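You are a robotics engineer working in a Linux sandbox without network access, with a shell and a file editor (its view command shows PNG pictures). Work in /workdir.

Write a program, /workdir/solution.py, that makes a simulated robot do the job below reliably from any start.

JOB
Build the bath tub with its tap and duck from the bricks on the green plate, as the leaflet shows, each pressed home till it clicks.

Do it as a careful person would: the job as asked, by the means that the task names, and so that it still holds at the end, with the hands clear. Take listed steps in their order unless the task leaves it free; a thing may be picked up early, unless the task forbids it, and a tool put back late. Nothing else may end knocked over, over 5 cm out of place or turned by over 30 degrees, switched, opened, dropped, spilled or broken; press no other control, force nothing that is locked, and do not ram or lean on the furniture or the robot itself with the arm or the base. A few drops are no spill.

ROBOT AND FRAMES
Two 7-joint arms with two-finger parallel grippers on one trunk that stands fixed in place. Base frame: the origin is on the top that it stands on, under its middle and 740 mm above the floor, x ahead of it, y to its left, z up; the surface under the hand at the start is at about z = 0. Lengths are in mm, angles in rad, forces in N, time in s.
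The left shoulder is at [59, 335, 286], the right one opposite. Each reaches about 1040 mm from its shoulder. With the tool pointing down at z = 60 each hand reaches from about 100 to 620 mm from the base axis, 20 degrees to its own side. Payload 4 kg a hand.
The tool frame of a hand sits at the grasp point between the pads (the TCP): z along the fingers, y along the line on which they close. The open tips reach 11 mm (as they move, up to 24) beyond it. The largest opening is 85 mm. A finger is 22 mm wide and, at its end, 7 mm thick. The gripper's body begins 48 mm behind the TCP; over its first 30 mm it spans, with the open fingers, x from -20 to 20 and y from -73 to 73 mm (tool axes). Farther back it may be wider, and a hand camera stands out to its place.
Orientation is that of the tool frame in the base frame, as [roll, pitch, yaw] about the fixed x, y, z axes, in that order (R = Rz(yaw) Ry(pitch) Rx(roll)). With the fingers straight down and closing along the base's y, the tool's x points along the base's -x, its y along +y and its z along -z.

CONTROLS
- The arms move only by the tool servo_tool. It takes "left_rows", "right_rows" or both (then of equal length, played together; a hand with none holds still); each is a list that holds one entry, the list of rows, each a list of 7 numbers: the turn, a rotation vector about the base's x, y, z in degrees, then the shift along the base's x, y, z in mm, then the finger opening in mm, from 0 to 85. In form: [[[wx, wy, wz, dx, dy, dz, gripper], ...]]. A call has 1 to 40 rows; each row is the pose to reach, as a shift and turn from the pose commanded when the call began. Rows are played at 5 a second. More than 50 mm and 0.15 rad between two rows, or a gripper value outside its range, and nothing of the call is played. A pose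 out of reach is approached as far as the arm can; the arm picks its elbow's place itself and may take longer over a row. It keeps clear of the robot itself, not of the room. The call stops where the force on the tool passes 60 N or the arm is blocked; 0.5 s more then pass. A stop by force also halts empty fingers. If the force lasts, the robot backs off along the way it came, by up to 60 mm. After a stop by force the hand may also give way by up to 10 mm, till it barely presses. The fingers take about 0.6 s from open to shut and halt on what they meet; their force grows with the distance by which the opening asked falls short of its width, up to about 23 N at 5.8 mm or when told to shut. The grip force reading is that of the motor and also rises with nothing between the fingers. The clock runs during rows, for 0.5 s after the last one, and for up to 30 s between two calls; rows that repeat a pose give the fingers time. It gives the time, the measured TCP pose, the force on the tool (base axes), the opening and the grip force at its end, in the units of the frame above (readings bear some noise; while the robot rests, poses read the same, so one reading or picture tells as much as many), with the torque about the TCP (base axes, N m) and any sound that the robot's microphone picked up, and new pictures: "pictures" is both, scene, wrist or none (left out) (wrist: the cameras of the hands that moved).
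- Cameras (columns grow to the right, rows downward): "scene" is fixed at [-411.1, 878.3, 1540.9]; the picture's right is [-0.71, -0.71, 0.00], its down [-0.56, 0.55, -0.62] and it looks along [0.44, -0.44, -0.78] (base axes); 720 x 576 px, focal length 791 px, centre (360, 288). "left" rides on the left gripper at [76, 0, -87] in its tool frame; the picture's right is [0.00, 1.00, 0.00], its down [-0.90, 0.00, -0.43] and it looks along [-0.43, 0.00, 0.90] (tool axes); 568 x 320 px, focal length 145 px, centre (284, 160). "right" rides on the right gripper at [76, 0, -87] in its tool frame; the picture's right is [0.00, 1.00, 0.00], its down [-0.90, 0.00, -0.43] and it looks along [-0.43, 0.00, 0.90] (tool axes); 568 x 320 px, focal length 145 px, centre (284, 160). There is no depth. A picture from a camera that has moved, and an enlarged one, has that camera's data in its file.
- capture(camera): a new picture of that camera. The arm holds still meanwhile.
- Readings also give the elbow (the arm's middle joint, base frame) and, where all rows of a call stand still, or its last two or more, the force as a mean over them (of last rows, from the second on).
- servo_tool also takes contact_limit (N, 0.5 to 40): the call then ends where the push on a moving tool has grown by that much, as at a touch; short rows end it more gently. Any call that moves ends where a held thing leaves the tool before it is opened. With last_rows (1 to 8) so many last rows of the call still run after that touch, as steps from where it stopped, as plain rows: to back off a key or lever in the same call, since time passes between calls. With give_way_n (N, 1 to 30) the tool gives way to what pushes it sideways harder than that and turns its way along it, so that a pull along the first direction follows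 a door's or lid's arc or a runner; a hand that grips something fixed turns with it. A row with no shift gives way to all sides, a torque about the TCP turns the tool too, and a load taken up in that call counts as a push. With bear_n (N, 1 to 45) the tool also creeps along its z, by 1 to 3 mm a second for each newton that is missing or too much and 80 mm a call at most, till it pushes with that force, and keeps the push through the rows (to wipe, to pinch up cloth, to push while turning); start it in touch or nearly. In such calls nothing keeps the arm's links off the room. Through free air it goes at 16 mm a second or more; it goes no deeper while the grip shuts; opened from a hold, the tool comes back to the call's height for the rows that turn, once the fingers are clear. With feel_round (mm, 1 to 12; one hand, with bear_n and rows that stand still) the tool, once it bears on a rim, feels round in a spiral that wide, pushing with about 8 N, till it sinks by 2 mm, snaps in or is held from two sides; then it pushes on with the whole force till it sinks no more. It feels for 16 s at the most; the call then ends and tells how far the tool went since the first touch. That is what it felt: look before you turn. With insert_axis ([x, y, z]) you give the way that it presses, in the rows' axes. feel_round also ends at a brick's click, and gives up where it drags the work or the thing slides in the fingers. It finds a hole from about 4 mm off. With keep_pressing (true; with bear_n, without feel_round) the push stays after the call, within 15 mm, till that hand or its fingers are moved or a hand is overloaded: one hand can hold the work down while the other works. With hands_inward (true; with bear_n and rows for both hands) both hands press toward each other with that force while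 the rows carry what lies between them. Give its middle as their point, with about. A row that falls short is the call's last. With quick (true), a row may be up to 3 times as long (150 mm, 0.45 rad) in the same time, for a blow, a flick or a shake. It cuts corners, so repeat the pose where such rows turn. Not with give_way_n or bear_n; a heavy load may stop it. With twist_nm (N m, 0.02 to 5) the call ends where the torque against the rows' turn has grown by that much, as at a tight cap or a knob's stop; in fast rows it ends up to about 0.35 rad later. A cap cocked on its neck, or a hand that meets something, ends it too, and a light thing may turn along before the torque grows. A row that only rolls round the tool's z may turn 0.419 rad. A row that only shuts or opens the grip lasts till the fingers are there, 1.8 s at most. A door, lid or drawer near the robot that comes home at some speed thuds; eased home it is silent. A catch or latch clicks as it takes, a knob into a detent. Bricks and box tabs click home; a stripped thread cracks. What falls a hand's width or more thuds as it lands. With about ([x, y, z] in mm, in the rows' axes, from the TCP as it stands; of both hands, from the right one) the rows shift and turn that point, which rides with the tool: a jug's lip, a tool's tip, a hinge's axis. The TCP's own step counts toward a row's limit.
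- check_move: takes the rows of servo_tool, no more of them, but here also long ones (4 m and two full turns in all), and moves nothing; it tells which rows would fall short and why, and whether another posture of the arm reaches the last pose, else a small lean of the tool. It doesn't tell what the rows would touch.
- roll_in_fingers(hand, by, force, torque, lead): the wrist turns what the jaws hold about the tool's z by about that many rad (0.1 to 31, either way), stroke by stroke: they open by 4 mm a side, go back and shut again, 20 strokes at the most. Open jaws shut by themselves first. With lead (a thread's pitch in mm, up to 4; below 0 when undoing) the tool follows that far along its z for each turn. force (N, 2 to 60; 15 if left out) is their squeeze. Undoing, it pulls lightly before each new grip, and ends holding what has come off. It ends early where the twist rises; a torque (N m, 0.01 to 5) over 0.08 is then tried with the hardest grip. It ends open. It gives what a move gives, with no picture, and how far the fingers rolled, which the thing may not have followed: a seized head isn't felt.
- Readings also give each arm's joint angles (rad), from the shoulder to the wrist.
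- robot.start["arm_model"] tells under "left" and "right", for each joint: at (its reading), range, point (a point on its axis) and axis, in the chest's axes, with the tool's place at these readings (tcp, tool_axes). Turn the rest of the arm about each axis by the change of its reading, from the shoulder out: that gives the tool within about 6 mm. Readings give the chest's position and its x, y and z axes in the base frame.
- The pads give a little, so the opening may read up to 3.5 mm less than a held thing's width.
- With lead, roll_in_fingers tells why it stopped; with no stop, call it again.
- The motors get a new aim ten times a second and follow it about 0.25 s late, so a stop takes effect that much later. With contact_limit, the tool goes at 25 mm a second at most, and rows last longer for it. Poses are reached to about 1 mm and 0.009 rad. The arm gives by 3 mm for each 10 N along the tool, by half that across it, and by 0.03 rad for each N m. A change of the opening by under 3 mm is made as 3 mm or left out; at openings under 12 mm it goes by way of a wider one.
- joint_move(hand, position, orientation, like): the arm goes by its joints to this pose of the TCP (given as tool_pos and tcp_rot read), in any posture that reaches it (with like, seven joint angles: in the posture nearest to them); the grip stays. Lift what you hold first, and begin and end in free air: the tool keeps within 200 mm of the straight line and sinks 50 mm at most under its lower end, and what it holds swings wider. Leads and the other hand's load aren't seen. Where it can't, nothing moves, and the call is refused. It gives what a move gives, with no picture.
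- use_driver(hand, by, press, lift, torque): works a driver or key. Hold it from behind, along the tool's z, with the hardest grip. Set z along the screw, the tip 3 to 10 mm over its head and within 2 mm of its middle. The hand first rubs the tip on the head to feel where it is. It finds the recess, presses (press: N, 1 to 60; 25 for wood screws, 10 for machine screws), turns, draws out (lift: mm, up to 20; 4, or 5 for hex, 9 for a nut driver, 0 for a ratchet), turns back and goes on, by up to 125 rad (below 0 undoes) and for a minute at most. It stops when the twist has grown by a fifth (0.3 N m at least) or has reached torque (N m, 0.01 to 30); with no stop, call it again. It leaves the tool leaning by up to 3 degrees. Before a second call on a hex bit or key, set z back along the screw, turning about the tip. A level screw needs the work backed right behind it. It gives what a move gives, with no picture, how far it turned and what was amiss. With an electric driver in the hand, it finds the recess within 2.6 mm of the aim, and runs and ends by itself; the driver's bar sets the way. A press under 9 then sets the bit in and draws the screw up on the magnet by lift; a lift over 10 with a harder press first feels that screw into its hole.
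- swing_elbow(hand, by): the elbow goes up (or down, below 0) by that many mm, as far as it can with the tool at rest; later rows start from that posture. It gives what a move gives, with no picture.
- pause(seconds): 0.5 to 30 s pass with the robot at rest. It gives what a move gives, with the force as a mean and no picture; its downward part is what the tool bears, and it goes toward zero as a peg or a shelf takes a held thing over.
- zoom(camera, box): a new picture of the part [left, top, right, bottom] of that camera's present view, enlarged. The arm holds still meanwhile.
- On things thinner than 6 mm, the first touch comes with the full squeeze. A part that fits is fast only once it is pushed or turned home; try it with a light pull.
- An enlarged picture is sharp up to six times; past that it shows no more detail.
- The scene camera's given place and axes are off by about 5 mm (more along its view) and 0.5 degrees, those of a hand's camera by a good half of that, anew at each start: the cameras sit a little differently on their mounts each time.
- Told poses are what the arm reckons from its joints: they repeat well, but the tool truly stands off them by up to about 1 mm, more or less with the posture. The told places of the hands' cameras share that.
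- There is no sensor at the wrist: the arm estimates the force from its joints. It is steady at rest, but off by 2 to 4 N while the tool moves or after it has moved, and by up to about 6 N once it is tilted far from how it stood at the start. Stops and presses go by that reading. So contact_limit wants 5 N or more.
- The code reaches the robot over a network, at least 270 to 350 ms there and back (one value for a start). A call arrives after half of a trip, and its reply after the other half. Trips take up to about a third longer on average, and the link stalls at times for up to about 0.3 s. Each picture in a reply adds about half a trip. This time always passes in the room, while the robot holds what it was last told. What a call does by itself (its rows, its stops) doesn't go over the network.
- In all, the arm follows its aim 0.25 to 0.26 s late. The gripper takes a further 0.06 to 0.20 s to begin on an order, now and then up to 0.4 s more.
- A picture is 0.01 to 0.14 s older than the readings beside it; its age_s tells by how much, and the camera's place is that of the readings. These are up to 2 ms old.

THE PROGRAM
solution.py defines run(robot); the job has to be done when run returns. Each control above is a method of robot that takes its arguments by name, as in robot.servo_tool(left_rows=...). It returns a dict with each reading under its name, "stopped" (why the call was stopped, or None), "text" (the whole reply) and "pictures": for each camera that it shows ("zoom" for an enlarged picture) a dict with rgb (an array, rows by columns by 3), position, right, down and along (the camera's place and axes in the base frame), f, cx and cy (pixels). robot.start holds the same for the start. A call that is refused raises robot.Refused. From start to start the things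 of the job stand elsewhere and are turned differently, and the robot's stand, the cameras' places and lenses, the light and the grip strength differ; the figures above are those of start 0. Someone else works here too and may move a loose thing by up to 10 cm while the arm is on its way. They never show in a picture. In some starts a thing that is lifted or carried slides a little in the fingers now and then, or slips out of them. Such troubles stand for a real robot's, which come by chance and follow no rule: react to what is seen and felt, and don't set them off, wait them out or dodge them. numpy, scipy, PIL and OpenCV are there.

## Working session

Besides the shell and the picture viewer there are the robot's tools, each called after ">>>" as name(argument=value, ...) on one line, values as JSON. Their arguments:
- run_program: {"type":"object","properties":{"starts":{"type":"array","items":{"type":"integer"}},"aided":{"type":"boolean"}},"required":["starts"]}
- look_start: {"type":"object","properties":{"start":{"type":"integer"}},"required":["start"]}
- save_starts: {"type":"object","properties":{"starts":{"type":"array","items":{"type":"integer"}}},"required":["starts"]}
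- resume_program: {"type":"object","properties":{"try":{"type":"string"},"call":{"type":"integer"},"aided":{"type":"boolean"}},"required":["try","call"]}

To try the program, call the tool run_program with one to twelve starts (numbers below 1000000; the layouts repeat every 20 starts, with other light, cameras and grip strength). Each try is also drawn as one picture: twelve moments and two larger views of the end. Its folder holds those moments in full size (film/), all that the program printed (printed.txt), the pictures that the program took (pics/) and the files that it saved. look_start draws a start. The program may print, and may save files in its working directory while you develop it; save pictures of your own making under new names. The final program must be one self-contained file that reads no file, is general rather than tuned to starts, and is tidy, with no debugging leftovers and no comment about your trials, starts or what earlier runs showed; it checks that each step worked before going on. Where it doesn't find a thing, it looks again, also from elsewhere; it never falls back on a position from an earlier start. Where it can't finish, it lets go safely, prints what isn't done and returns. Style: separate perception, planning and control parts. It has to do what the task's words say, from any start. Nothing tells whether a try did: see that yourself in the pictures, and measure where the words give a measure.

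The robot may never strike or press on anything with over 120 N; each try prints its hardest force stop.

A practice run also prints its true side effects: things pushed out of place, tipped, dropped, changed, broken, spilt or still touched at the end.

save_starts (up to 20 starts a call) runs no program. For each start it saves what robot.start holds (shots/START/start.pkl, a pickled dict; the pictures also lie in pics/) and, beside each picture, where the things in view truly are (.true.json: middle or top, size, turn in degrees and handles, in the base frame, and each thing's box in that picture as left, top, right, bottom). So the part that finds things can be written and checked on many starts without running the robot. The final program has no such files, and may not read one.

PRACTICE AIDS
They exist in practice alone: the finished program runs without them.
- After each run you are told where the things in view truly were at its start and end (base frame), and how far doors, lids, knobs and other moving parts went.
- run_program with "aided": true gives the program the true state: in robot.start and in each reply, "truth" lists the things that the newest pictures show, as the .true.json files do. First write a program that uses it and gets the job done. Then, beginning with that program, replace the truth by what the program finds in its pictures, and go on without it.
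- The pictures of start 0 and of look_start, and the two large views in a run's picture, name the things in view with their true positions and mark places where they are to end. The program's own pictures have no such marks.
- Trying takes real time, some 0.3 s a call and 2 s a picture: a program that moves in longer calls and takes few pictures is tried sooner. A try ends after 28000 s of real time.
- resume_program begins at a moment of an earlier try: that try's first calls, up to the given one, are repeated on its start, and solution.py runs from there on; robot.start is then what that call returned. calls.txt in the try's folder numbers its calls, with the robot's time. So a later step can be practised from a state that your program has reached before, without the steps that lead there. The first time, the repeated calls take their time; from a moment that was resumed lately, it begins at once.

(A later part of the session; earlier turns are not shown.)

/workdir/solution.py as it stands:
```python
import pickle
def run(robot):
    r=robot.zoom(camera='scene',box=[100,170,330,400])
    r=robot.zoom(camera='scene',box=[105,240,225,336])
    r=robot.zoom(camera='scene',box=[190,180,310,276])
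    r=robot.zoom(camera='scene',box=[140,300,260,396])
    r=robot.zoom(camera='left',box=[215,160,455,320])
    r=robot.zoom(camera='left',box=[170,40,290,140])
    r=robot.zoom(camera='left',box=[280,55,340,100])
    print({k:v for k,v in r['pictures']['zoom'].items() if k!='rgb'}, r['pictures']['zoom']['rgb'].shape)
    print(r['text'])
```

View /workdir/runs/002_start0/pics/001_zoom.png

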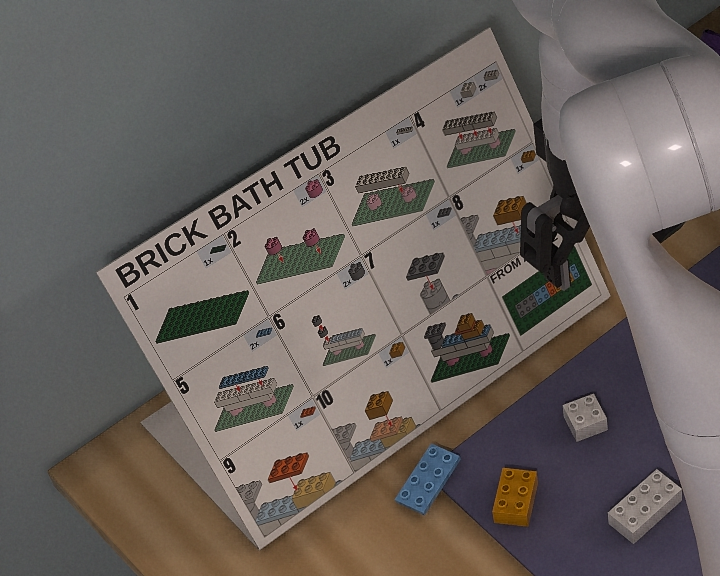

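View /workdir/runs/002_start0/pics/005_zoom.png

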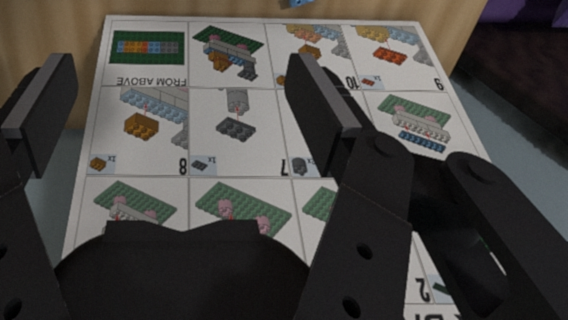

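View /workdir/runs/002_start0/pics/007_zoom.png

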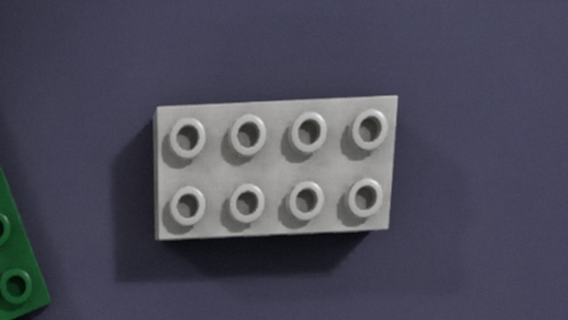

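View /workdir/runs/002_start0/film.png

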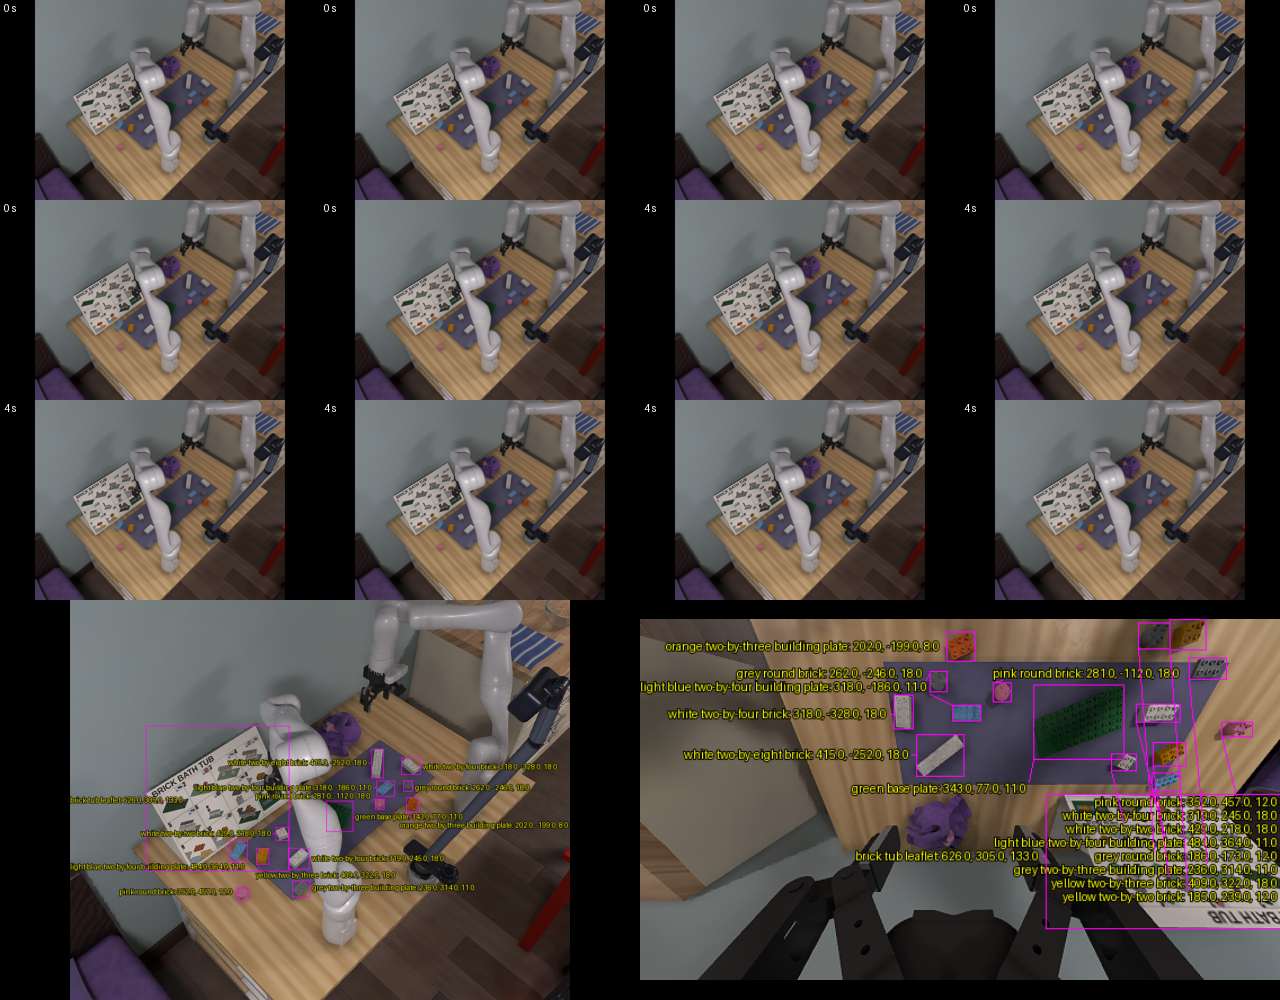

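```bash
cd /workdir; cat > dev/base.py <<'E'
import numpy as np, pickle, math, time
from scipy.spatial.transform import Rotation as Rot
class Arm:
    def __init__(s, robot, side):
        s.robot=robot; s.side=side
        st=robot.start
        s.p=np.array(st[side+'_tool_pos'],float); s.R=Rot.from_euler('xyz',st[side+'_tcp_rot']); s.g=min(85.,st[side+'_opening'])
    def go(s,p=None,R=None,g=None,step=40,astep=0.13,hold=0,**kw):
        p=s.p if p is None else np.array(p,float); R=s.R if R is None else R; g=s.g if g is None else g
        rv=(R*s.R.inv()).as_rotvec(); d=p-s.p
        n=max(1,int(math.ceil(max(np.linalg.norm(d)/step,np.linalg.norm(rv)/astep))))
        rows=[list(np.degrees(rv)*k/n)+list(d*k/n)+[g] for k in range(1,n+1)]
        rows+= [rows[-1]]*hold
        r=s.robot.servo_tool(**{s.side+'_rows':[[[float(a) for a in x] for x in rows]]},**kw)
        s.p=p; s.R=R; s.g=g
        return r
def down(yaw): return Rot.from_euler('xyz',[math.pi,0,math.radians(yaw)])
def zoom_at(robot,cam,pic,P,w):
    d=np.array(P)-pic['position']; z=d@pic['along']
    u=pic['cx']+pic['f']*(d@pic['right'])/z; v=pic['cy']+pic['f']*(d@pic['down'])/z
    H,W=pic['rgb'].shape[:2]
    hw=w/2*pic['f']/z; hh=hw*H/W
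    return robot.zoom(camera=cam,box=[int(max(0,u-hw)),int(max(0,v-hh)),int(min(W,u+hw)),int(min(H,v+hh))])
E
cat dev/base.py > solution.py; cat >> solution.py <<'E'
def run(robot):
    L=Arm(robot,'left')
    R=Rot.from_euler('y',-30,degrees=True)*down(180)
    for row,(x,z) in enumerate([(625,200),(590,125),(552,48)]):
        for col,y in enumerate([455,355,255,155]):
            n=np.array([-0.89,0,0.45])
            P=np.array([x,y,z]); cam=P+n*200+np.array([0,0,20])
            R=Rot.from_euler('y',-58,degrees=True)*down(180)
            tcp=cam-R.apply([76,0,-87])
            r=L.go(tcp,R,pictures='wrist')
            print(row,col,r['stopped'],r['left_tool_pos'],tcp)
            zoom_at(robot,'left',r['pictures']['left'],P,190)
    print(r['text'])
    print(r.keys())
E
```

```text
(no output)
```

>>> run_program(starts=[0])

```text
start 0: the program ran to its end; ended at 30 s after 24 calls; force stops 0; side effects: none; picture: runs/003_start0/film.png
truly, at the start (base frame, mm): green base plate middle [343.0, 77.0, 11.0], turned 111.0 degrees; pink round brick middle [352.0, 457.0, 12.0], turned -102.0 degrees; pink round brick middle [281.0, -112.0, 18.0], turned 137.0 degrees; white two-by-eight brick middle [415.0, -252.0, 18.0], turned 127.0 degrees; white two-by-four brick middle [319.0, 245.0, 18.0], turned 92.0 degrees; white two-by-two brick middle [429.0, 218.0, 18.0], turned 70.0 degrees; white two-by-four brick middle [318.0, -328.0, 18.0], turned -5.0 degrees; light blue two-by-four building plate middle [318.0, -186.0, 11.0], turned 91.0 degrees; light blue two-by-four building plate middle [484.0, 364.0, 11.0], turned -73.0 degrees; grey round brick middle [186.0, 173.0, 12.0], turned 88.0 degrees; grey round brick middle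 [262.0, -246.0, 18.0], turned 30.0 degrees; grey two-by-three building plate middle [236.0, 314.0, 11.0], turned 92.0 degrees; yellow two-by-three brick middle [409.0, 322.0, 18.0], turned 128.0 degrees; orange two-by-three building plate middle [202.0, -199.0, 8.0], turned 112.0 degrees; yellow two-by-two brick middle [185.0, 239.0, 12.0], turned 12.0 degrees; brick tub leaflet middle [626.0, 305.0, 133.0], turned -91.0 degrees
truly, at the end (base frame, mm): green base plate middle [343.0, 77.0, 11.0], turned 111.0 degrees; pink round brick middle [352.0, 457.0, 12.0], turned -102.0 degrees; pink round brick middle [281.0, -112.0, 18.0], turned 137.0 degrees; white two-by-eight brick middle [415.0, -252.0, 18.0], turned 127.0 degrees; white two-by-four brick middle [319.0, 245.0, 18.0], turned 92.0 degrees; white two-by-two brick middle [429.0, 218.0, 18.0], turned 70.0 degrees; white two-by-four brick middle [318.0, -328.0, 18.0], turned -5.0 degrees; light blue two-by-four building plate middle [318.0, -186.0, 11.0], turned 91.0 degrees; light blue two-by-four building plate middle [484.0, 364.0, 11.0], turned -73.0 degrees; grey round brick middle [186.0, 173.0, 12.0], turned 88.0 degrees; grey round brick middle [262.0, -246.0, 18.0], turned 30.0 degrees; grey two-by-three building plate middle [236.0, 314.0, 11.0], turned 92.0 degrees; yellow two-by-three brick middle [409.0, 322.0, 18.0], turned 128.0 degrees; orange two-by-three building plate middle [202.0, -199.0, 8.0], turned 112.0 degrees; yellow two-by-two brick middle [185.0, 239.0, 12.0], turned 12.0 degrees; play board middle [360.0, 0.0, 3.0], turned -90.0 degrees
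0 0 None [560.5, 455.0, 328.7] [561.05404845 455.         328.34867932]
0 1 None [561.1, 354.8, 328.5] [561.05404845 355.         328.34867932]
0 2 None [561.5, 254.5, 328.6] [561.05404845 255.         328.34867932]
0 3 None [561.1, 154.6, 328.0] [561.05404845 155.         328.34867932]
1 0 None [525.5, 455.3, 253.0] [526.05404845 455.         253.34867932]
1 1 None [525.9, 354.9, 253.9] [526.05404845 355.         253.34867932]
1 2 None [526.1, 254.5, 253.6] [526.05404845 255.         253.34867932]
1 3 None [526.1, 154.2, 253.1] [526.05404845 155.         253.34867932]
2 0 None [514.2, 252.3, 228.9] [488.05404845 455.         176.34867932]
2 1 None [514.9, 151.4, 228.8] [488.05404845 355.         176.34867932]
2 2 None [514.7, 51.4, 228.6] [488.05404845 255.         176.34867932]
2 3 None [514.5, -48.4, 228.4] [488.05404845 155.         176.34867932]
clock: 29.3
left_tool_pos: [514.5, -48.4, 228.4]
left_tcp_rot: [3.133, 1.011, 3.14]
left_ft_force: [-0.8, 1.8, -2.3]
left_wrist_torque: [-0.21, -0.17, -0.03]
left_opening: 85.1
left_grasp_force: 0.1
left_joint angles: [0.398, 0.988, -1.229, 1.862, 1.916, 1.695, 0.951]
left_elbow: [385.0, 203.9, 522.0]
right_tool_pos: [412.2, -204.7, 345.4]
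right_tcp_rot: [-3.141, 0.0, 3.142]
right_ft_force: [-0.1, 0.7, 0.3]
right_wrist_torque: [-0.1, 0.01, -0.01]
right_opening: 85.1
right_grasp_force: 0.1
right_joint angles: [-0.553, 0.374, -1.264, 1.545, 0.356, 1.484, 2.421]
right_elbow: [180.2, -415.9, 680.0]
left joints allow a turn about the tool's z of: [2.094, -4.189]
chest position: [-0.0, 0.0, 285.8]
chest axes: [[1.0, 0.0, 0.0], [0.0, 1.0, 0.0], [0.0, 0.0, 1.0]]
dict_keys(['stopped', 'text', 'clock', 'left_tool_pos', 'left_tcp_rot', 'left_ft_force', 'left_wrist_torque', 'left_opening', 'left_grasp_force', 'left_joint angles', 'left_elbow', 'right_tool_pos', 'right_tcp_rot', 'right_ft_force', 'right_wrist_torque', 'right_opening', 'right_grasp_force', 'right_joint angles', 'right_elbow', "left joints allow a turn about the tool's z of", 'chest position', 'chest axes', 'pictures'])
```

```bash
cd /workdir; ls runs/003_start0/pics | head -60 | tr '\n' ' '; python3 -c "
from PIL import Image
import glob
f=sorted(glob.glob('runs/003_start0/pics/*zoom.png'))
for k in range(3):
    im=Image.new('RGB',(1136,640))
    for i in range(4):
        im.paste(Image.open(f[k*4+i]).rotate(180),((i%2)*568,(i//2)*320))
    im.resize((1704,960),Image.LANCZOS).save(f'/tmp/m{k}.png')
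"
```

```text
000_left.json 000_left.png 000_right.json 000_right.png 000_scene.json 000_scene.png 001_left.json 001_left.png 002_zoom.json 002_zoom.png 004_left.json 004_left.png 005_zoom.json 005_zoom.png 006_left.json 006_left.png 007_zoom.json 007_zoom.png 008_left.json 008_left.png 010_zoom.json 010_zoom.png 011_left.json 011_left.png 012_zoom.json 012_zoom.png 013_left.json 013_left.png 015_zoom.json 015_zoom.png 016_left.json 016_left.png 017_zoom.json 017_zoom.png 018_left.json 018_left.png 019_zoom.json 019_zoom.png 020_left.json 020_left.png 022_zoom.json 022_zoom.png 023_left.json 023_left.png 024_zoom.json 024_zoom.png 025_left.json 025_left.png 026_zoom.json 026_zoom.png 027_left.json 027_left.png 029_zoom.json 029_zoom.png 
```

View /tmp/m0.png

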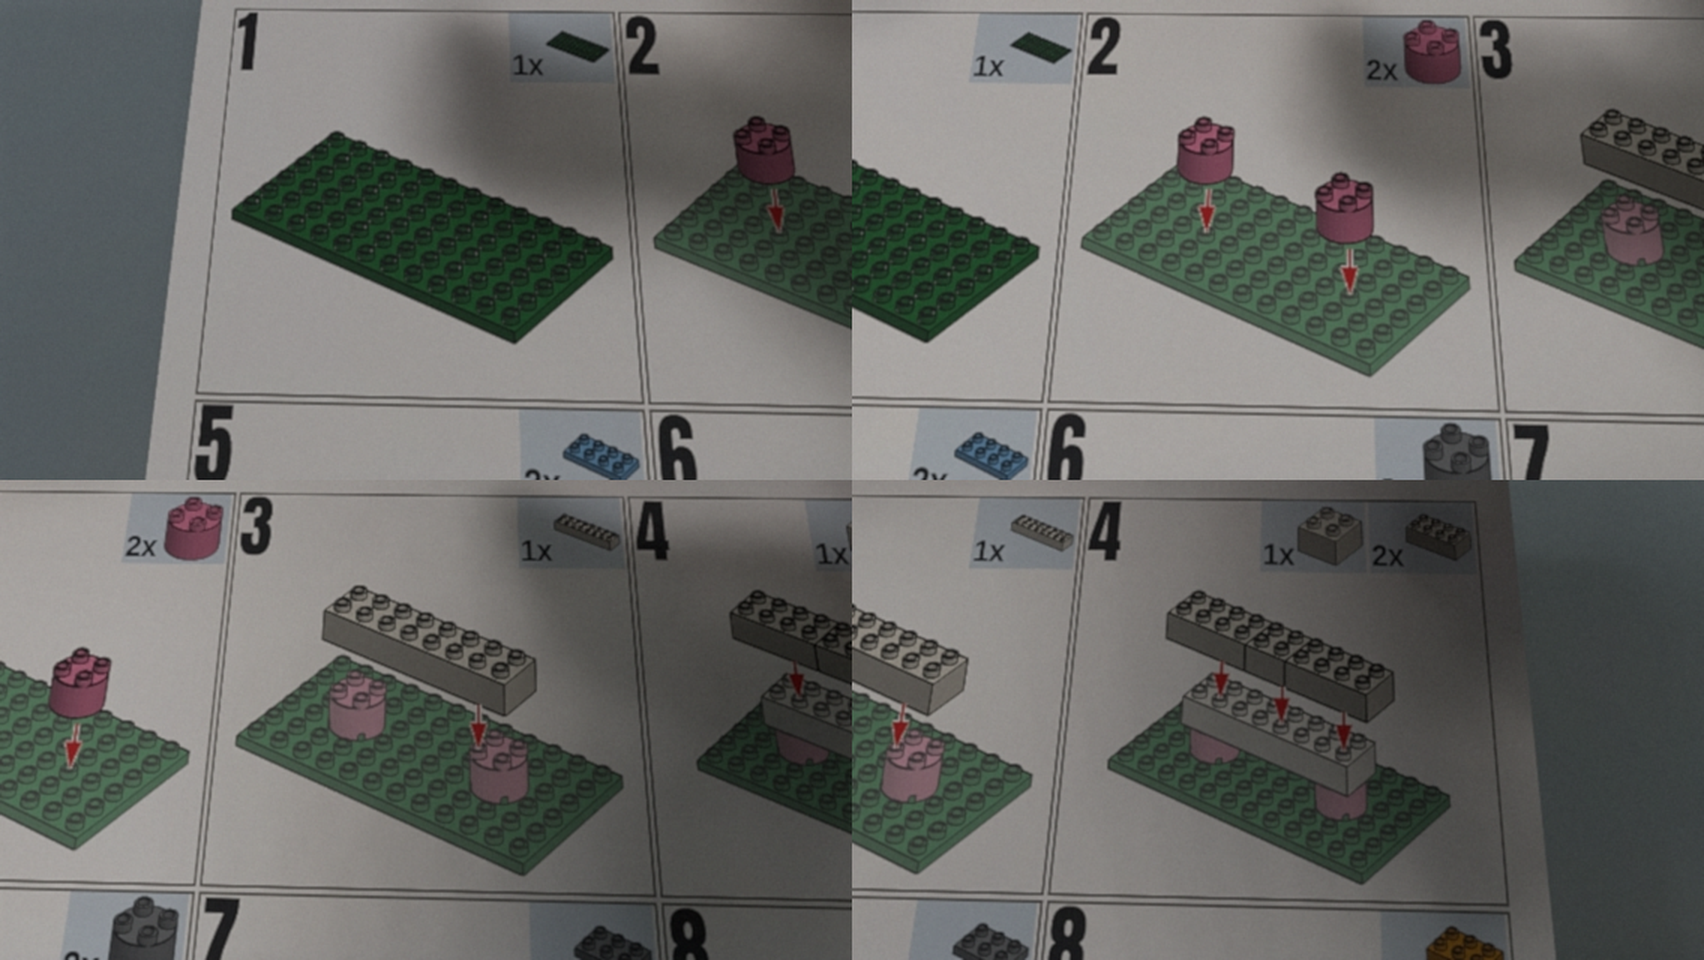

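View /tmp/m1.png

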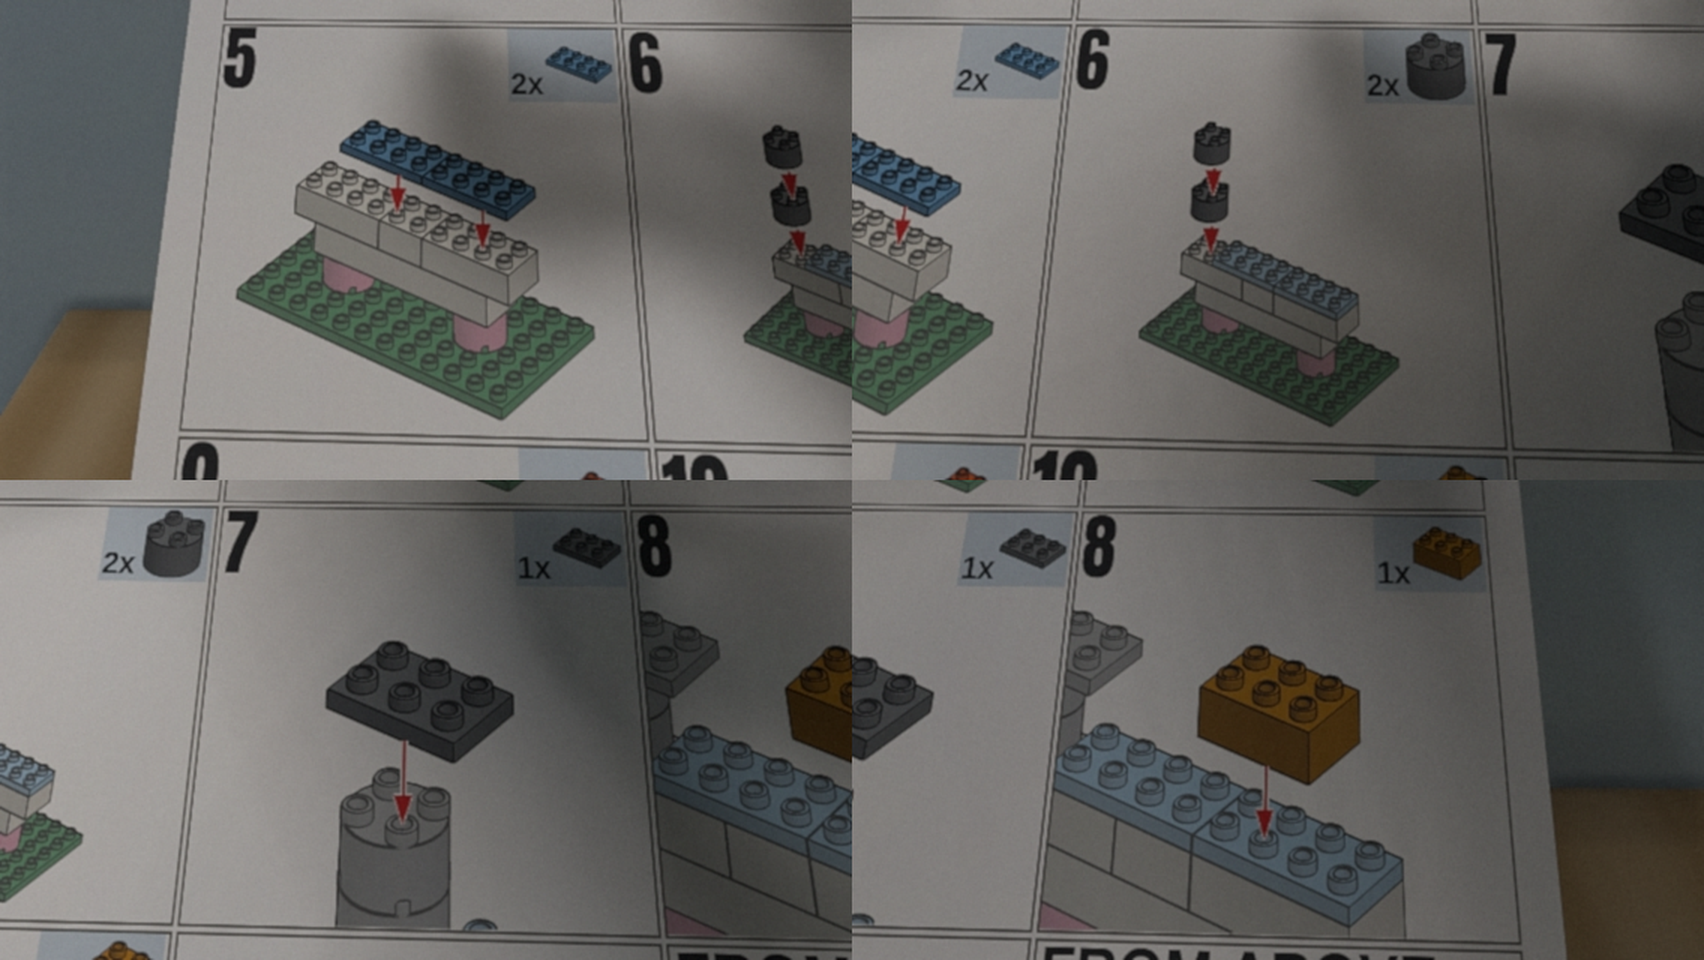

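```bash
cd /workdir; cat dev/base.py > solution.py; cat >> solution.py <<'E'
def run(robot):
    L=Arm(robot,'left')
    ly=robot.start['truth']
    lf=[t for t in ly if 'leaflet' in t['name']]
    c=np.array(lf[0]['centre']) if lf else np.array([626,310,133])
    print(c)
    R=Rot.from_euler('y',-35,degrees=True)*down(180)
    L.go([L.p[0],L.p[1],330])
    for col,y in enumerate([150,50,-50,-150]):
        cam=np.array([c[0]-220,c[1]+y,270])
        tcp=cam-R.apply([76,0,-87])
        r=L.go(tcp,R,pictures='wrist')
        print(col,r['stopped'],r['left_tool_pos'],tcp)
        for row,(x,z) in enumerate([(625,200),(590,125),(552,48)]):
            P=np.array([x-626+c[0],c[1]+y,z])
            if row==2 or row==1: zoom_at(robot,'left',r['pictures']['left'],P,170)
E
```

```text
(no output)
```

>>> run_program(starts=[0,1,2,10], aided=true)

```text
start 0: the program ran to its end; ended at 13 s after 13 calls; force stops 0; side effects: none; picture: runs/004_start0/film.png
truly, at the start (base frame, mm): green base plate middle [343.0, 77.0, 11.0], turned 111.0 degrees; pink round brick middle [352.0, 457.0, 12.0], turned -102.0 degrees; pink round brick middle [281.0, -112.0, 18.0], turned 137.0 degrees; white two-by-eight brick middle [415.0, -252.0, 18.0], turned 127.0 degrees; white two-by-four brick middle [319.0, 245.0, 18.0], turned 92.0 degrees; white two-by-two brick middle [429.0, 218.0, 18.0], turned 70.0 degrees; white two-by-four brick middle [318.0, -328.0, 18.0], turned -5.0 degrees; light blue two-by-four building plate middle [318.0, -186.0, 11.0], turned 91.0 degrees; light blue two-by-four building plate middle [484.0, 364.0, 11.0], turned -73.0 degrees; grey round brick middle [186.0, 173.0, 12.0], turned 88.0 degrees; grey round brick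 middle [262.0, -246.0, 18.0], turned 30.0 degrees; grey two-by-three building plate middle [236.0, 314.0, 11.0], turned 92.0 degrees; yellow two-by-three brick middle [409.0, 322.0, 18.0], turned 128.0 degrees; orange two-by-three building plate middle [202.0, -199.0, 8.0], turned 112.0 degrees; yellow two-by-two brick middle [185.0, 239.0, 12.0], turned 12.0 degrees; brick tub leaflet middle [626.0, 305.0, 133.0], turned -91.0 degrees
truly, at the end (base frame, mm): green base plate middle [343.0, 77.0, 11.0], turned 111.0 degrees; pink round brick middle [352.0, 457.0, 12.0], turned -102.0 degrees; pink round brick middle [281.0, -112.0, 18.0], turned 137.0 degrees; white two-by-eight brick middle [415.0, -252.0, 18.0], turned 127.0 degrees; white two-by-four brick middle [319.0, 245.0, 18.0], turned 92.0 degrees; white two-by-two brick middle [429.0, 218.0, 18.0], turned 70.0 degrees; white two-by-four brick middle [318.0, -328.0, 18.0], turned -5.0 degrees; light blue two-by-four building plate middle [318.0, -186.0, 11.0], turned 91.0 degrees; light blue two-by-four building plate middle [484.0, 364.0, 11.0], turned -73.0 degrees; grey round brick middle [186.0, 173.0, 12.0], turned 88.0 degrees; grey round brick middle [262.0, -246.0, 18.0], turned 30.0 degrees; grey two-by-three building plate middle [236.0, 314.0, 11.0], turned 92.0 degrees; yellow two-by-three brick middle [409.0, 322.0, 18.0], turned 128.0 degrees; orange two-by-three building plate middle [202.0, -199.0, 8.0], turned 112.0 degrees; yellow two-by-two brick middle [185.0, 239.0, 12.0], turned 12.0 degrees; brick tub leaflet middle [626.0, 305.0, 133.0], turned -91.0 degrees
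[626. 305. 133.]
0 None [518.2, 455.2, 242.2] [518.15670533 455.         242.32558131]
1 None [517.5, 355.1, 242.7] [518.15670533 355.         242.32558131]
2 None [518.5, 254.6, 242.7] [518.15670533 255.         242.32558131]
3 None [518.5, 154.4, 242.4] [518.15670533 155.         242.32558131]

start 1: the program ran to its end; ended at 13 s after 13 calls; force stops 0; side effects: none; picture: runs/004_start1/film.png
truly, at the start (base frame, mm): green base plate middle [409.0, 97.0, 11.0], turned 169.0 degrees; pink round brick middle [293.0, 528.0, 12.0], turned 93.0 degrees; pink round brick middle [183.0, -185.0, 12.0], turned 1.0 degrees; white two-by-eight brick middle [439.0, -136.0, 18.0], turned 3.0 degrees; white two-by-four brick middle [338.0, 251.0, 18.0], turned 38.0 degrees; white two-by-two brick middle [309.0, 327.0, 18.0], turned -9.0 degrees; white two-by-four brick middle [328.0, -274.0, 16.0], turned -31.0 degrees; light blue two-by-four building plate middle [321.0, -42.0, 11.0], turned 88.0 degrees; light blue two-by-four building plate middle [475.0, 465.0, 11.0], turned -116.0 degrees; grey round brick middle [218.0, 348.0, 16.0], turned -176.0 degrees; grey round brick middle [229.0, -237.0, 18.0], turned 98.0 degrees; grey two-by-three building plate middle [172.0, 437.0, 5.0], turned -11.0 degrees; yellow two-by-three brick middle [372.0, 480.0, 15.0], turned -71.0 degrees; orange two-by-three building plate middle [239.0, -127.0, 11.0], turned -10.0 degrees; yellow two-by-two brick middle [258.0, 136.0, 18.0], turned -99.0 degrees; brick tub leaflet middle [630.0, 431.0, 133.0], turned -89.0 degrees
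truly, at the end (base frame, mm): green base plate middle [409.0, 97.0, 11.0], turned 169.0 degrees; pink round brick middle [293.0, 528.0, 12.0], turned 93.0 degrees; pink round brick middle [183.0, -185.0, 12.0], turned 1.0 degrees; white two-by-eight brick middle [439.0, -136.0, 18.0], turned 3.0 degrees; white two-by-four brick middle [338.0, 251.0, 18.0], turned 38.0 degrees; white two-by-two brick middle [309.0, 327.0, 18.0], turned -9.0 degrees; white two-by-four brick middle [328.0, -274.0, 16.0], turned -31.0 degrees; light blue two-by-four building plate middle [321.0, -42.0, 11.0], turned 88.0 degrees; light blue two-by-four building plate middle [475.0, 465.0, 11.0], turned -116.0 degrees; grey round brick middle [218.0, 348.0, 16.0], turned -176.0 degrees; grey round brick middle [229.0, -237.0, 18.0], turned 98.0 degrees; grey two-by-three building plate middle [172.0, 437.0, 5.0], turned -11.0 degrees; yellow two-by-three brick middle [372.0, 480.0, 15.0], turned -71.0 degrees; orange two-by-three building plate middle [239.0, -127.0, 11.0], turned -10.0 degrees; yellow two-by-two brick middle [258.0, 136.0, 18.0], turned -99.0 degrees; brick tub leaflet middle [630.0, 431.0, 133.0], turned -89.0 degrees
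[630. 431. 133.]
0 None [522.4, 581.1, 242.1] [522.15670533 581.         242.32558131]
1 None [522.0, 480.5, 242.4] [522.15670533 481.         242.32558131]
2 None [522.1, 380.1, 242.0] [522.15670533 381.         242.32558131]
3 None [522.5, 280.6, 242.5] [522.15670533 281.         242.32558131]

start 2: the program ran to its end; ended at 12 s after 13 calls; force stops 0; side effects: none; picture: runs/004_start2/film.png
truly, at the start (base frame, mm): green base plate middle [402.0, 40.0, 11.0], turned 163.0 degrees; pink round brick middle [411.0, 426.0, 12.0], turned 24.0 degrees; pink round brick middle [327.0, -159.0, 18.0], turned 141.0 degrees; white two-by-eight brick middle [406.0, -195.0, 18.0], turned 112.0 degrees; white two-by-four brick middle [433.0, 185.0, 18.0], turned 101.0 degrees; white two-by-two brick middle [344.0, 165.0, 18.0], turned 122.0 degrees; white two-by-four brick middle [334.0, -426.0, 12.0], turned -8.0 degrees; light blue two-by-four building plate middle [180.0, -105.0, 5.0], turned -167.0 degrees; light blue two-by-four building plate middle [460.0, 308.0, 11.0], turned 92.0 degrees; grey round brick middle [119.0, 190.0, 12.0], turned -105.0 degrees; grey round brick middle [231.0, -308.0, 16.0], turned 88.0 degrees; grey two-by-three building plate middle [169.0, 277.0, 5.0], turned 41.0 degrees; yellow two-by-three brick middle [316.0, 417.0, 12.0], turned -136.0 degrees; orange two-by-three building plate middle [276.0, -240.0, 11.0], turned -97.0 degrees; yellow two-by-two brick middle [242.0, 123.0, 18.0], turned -97.0 degrees; brick tub leaflet middle [628.0, 316.0, 133.0], turned -90.0 degrees
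truly, at the end (base frame, mm): green base plate middle [402.0, 40.0, 11.0], turned 163.0 degrees; pink round brick middle [411.0, 426.0, 12.0], turned 24.0 degrees; pink round brick middle [327.0, -159.0, 18.0], turned 141.0 degrees; white two-by-eight brick middle [406.0, -195.0, 18.0], turned 112.0 degrees; white two-by-four brick middle [433.0, 185.0, 18.0], turned 101.0 degrees; white two-by-two brick middle [344.0, 165.0, 18.0], turned 122.0 degrees; white two-by-four brick middle [334.0, -426.0, 12.0], turned -8.0 degrees; light blue two-by-four building plate middle [180.0, -105.0, 5.0], turned -167.0 degrees; light blue two-by-four building plate middle [460.0, 308.0, 11.0], turned 92.0 degrees; grey round brick middle [119.0, 190.0, 12.0], turned -105.0 degrees; grey round brick middle [231.0, -308.0, 16.0], turned 88.0 degrees; grey two-by-three building plate middle [169.0, 277.0, 5.0], turned 41.0 degrees; yellow two-by-three brick middle [316.0, 417.0, 12.0], turned -136.0 degrees; orange two-by-three building plate middle [276.0, -240.0, 11.0], turned -97.0 degrees; yellow two-by-two brick middle [242.0, 123.0, 18.0], turned -97.0 degrees; brick tub leaflet middle [628.0, 316.0, 133.0], turned -90.0 degrees
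[628. 316. 133.]
0 None [519.8, 465.5, 242.2] [520.15670533 466.         242.32558131]
1 None [519.8, 365.8, 243.1] [520.15670533 366.         242.32558131]
2 None [520.1, 266.1, 242.3] [520.15670533 266.         242.32558131]
3 None [519.4, 165.1, 242.2] [520.15670533 166.         242.32558131]

start 10: the program ran to its end; ended at 14 s after 13 calls; force stops 0; side effects: none; picture: runs/004_start10/film.png
truly, at the start (base frame, mm): green base plate middle [376.0, 6.0, 11.0], turned 10.0 degrees; pink round brick middle [351.0, 390.0, 12.0], turned 76.0 degrees; pink round brick middle [249.0, -136.0, 18.0], turned 166.0 degrees; white two-by-eight brick middle [472.0, -209.0, 18.0], turned -86.0 degrees; white two-by-four brick middle [376.0, 155.0, 18.0], turned 99.0 degrees; white two-by-two brick middle [302.0, 157.0, 18.0], turned -74.0 degrees; white two-by-four brick middle [348.0, -350.0, 18.0], turned -121.0 degrees; light blue two-by-four building plate middle [257.0, -190.0, 11.0], turned -168.0 degrees; light blue two-by-four building plate middle [469.0, 319.0, 11.0], turned -102.0 degrees; grey round brick middle [206.0, 36.0, 12.0], turned 78.0 degrees; grey round brick middle [237.0, -421.0, 12.0], turned 1.0 degrees; grey two-by-three building plate middle [160.0, 348.0, 5.0], turned 80.0 degrees; yellow two-by-three brick middle [382.0, 316.0, 18.0], turned 91.0 degrees; orange two-by-three building plate middle [257.0, -256.0, 11.0], turned 138.0 degrees; yellow two-by-two brick middle [251.0, 138.0, 18.0], turned 1.0 degrees; brick tub leaflet middle [622.0, 312.0, 133.0], turned -88.0 degrees
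truly, at the end (base frame, mm): green base plate middle [376.0, 6.0, 11.0], turned 10.0 degrees; pink round brick middle [351.0, 390.0, 12.0], turned 76.0 degrees; pink round brick middle [249.0, -136.0, 18.0], turned 166.0 degrees; white two-by-eight brick middle [472.0, -209.0, 18.0], turned -86.0 degrees; white two-by-four brick middle [376.0, 155.0, 18.0], turned 99.0 degrees; white two-by-two brick middle [302.0, 157.0, 18.0], turned -74.0 degrees; white two-by-four brick middle [348.0, -350.0, 18.0], turned -121.0 degrees; light blue two-by-four building plate middle [257.0, -190.0, 11.0], turned -168.0 degrees; light blue two-by-four building plate middle [469.0, 319.0, 11.0], turned -102.0 degrees; grey round brick middle [206.0, 36.0, 12.0], turned 78.0 degrees; grey round brick middle [237.0, -421.0, 12.0], turned 1.0 degrees; grey two-by-three building plate middle [160.0, 348.0, 5.0], turned 80.0 degrees; yellow two-by-three brick middle [382.0, 316.0, 18.0], turned 91.0 degrees; orange two-by-three building plate middle [257.0, -256.0, 11.0], turned 138.0 degrees; yellow two-by-two brick middle [251.0, 138.0, 18.0], turned 1.0 degrees; brick tub leaflet middle [622.0, 312.0, 133.0], turned -88.0 degrees
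[622. 312. 133.]
0 None [514.1, 461.5, 242.3] [514.15670533 462.         242.32558131]
1 None [514.0, 362.4, 242.8] [514.15670533 362.         242.32558131]
2 None [514.3, 261.4, 241.7] [514.15670533 262.         242.32558131]
3 None [514.1, 161.8, 242.2] [514.15670533 162.         242.32558131]
```

```bash
cd /workdir; python3 -c "
from PIL import Image
import glob,numpy as np
f=sorted(glob.glob('runs/004_start0/pics/*zoom.png'))
im=Image.new('RGB',(1136,640))
for i in range(4):
    a=np.array(Image.open(f[i*2+1]).rotate(180)).astype(float); a=np.clip(a*230/np.percentile(a,97),0,255).astype('uint8')
    im.paste(Image.fromarray(a),((i%2)*568,(i//2)*320))
im.resize((1704,960),Image.LANCZOS).save(f'/tmp/m0.png')
im=Image.new('RGB',(568*4,320*3))
for k,s in enumerate([1,2,10]):
    f=sorted(glob.glob(f'runs/004_start{s}/pics/*zoom.png'))
    for i in range(4):
        a=np.array(Image.open(f[i*2+1]).rotate(180)).astype(float); a=np.clip(a*230/np.percentile(a,97),0,255).astype('uint8')
        im.paste(Image.fromarray(a),(i*568,k*320))
im.save('/tmp/m1.png')
"
```

```text
(no output)
```

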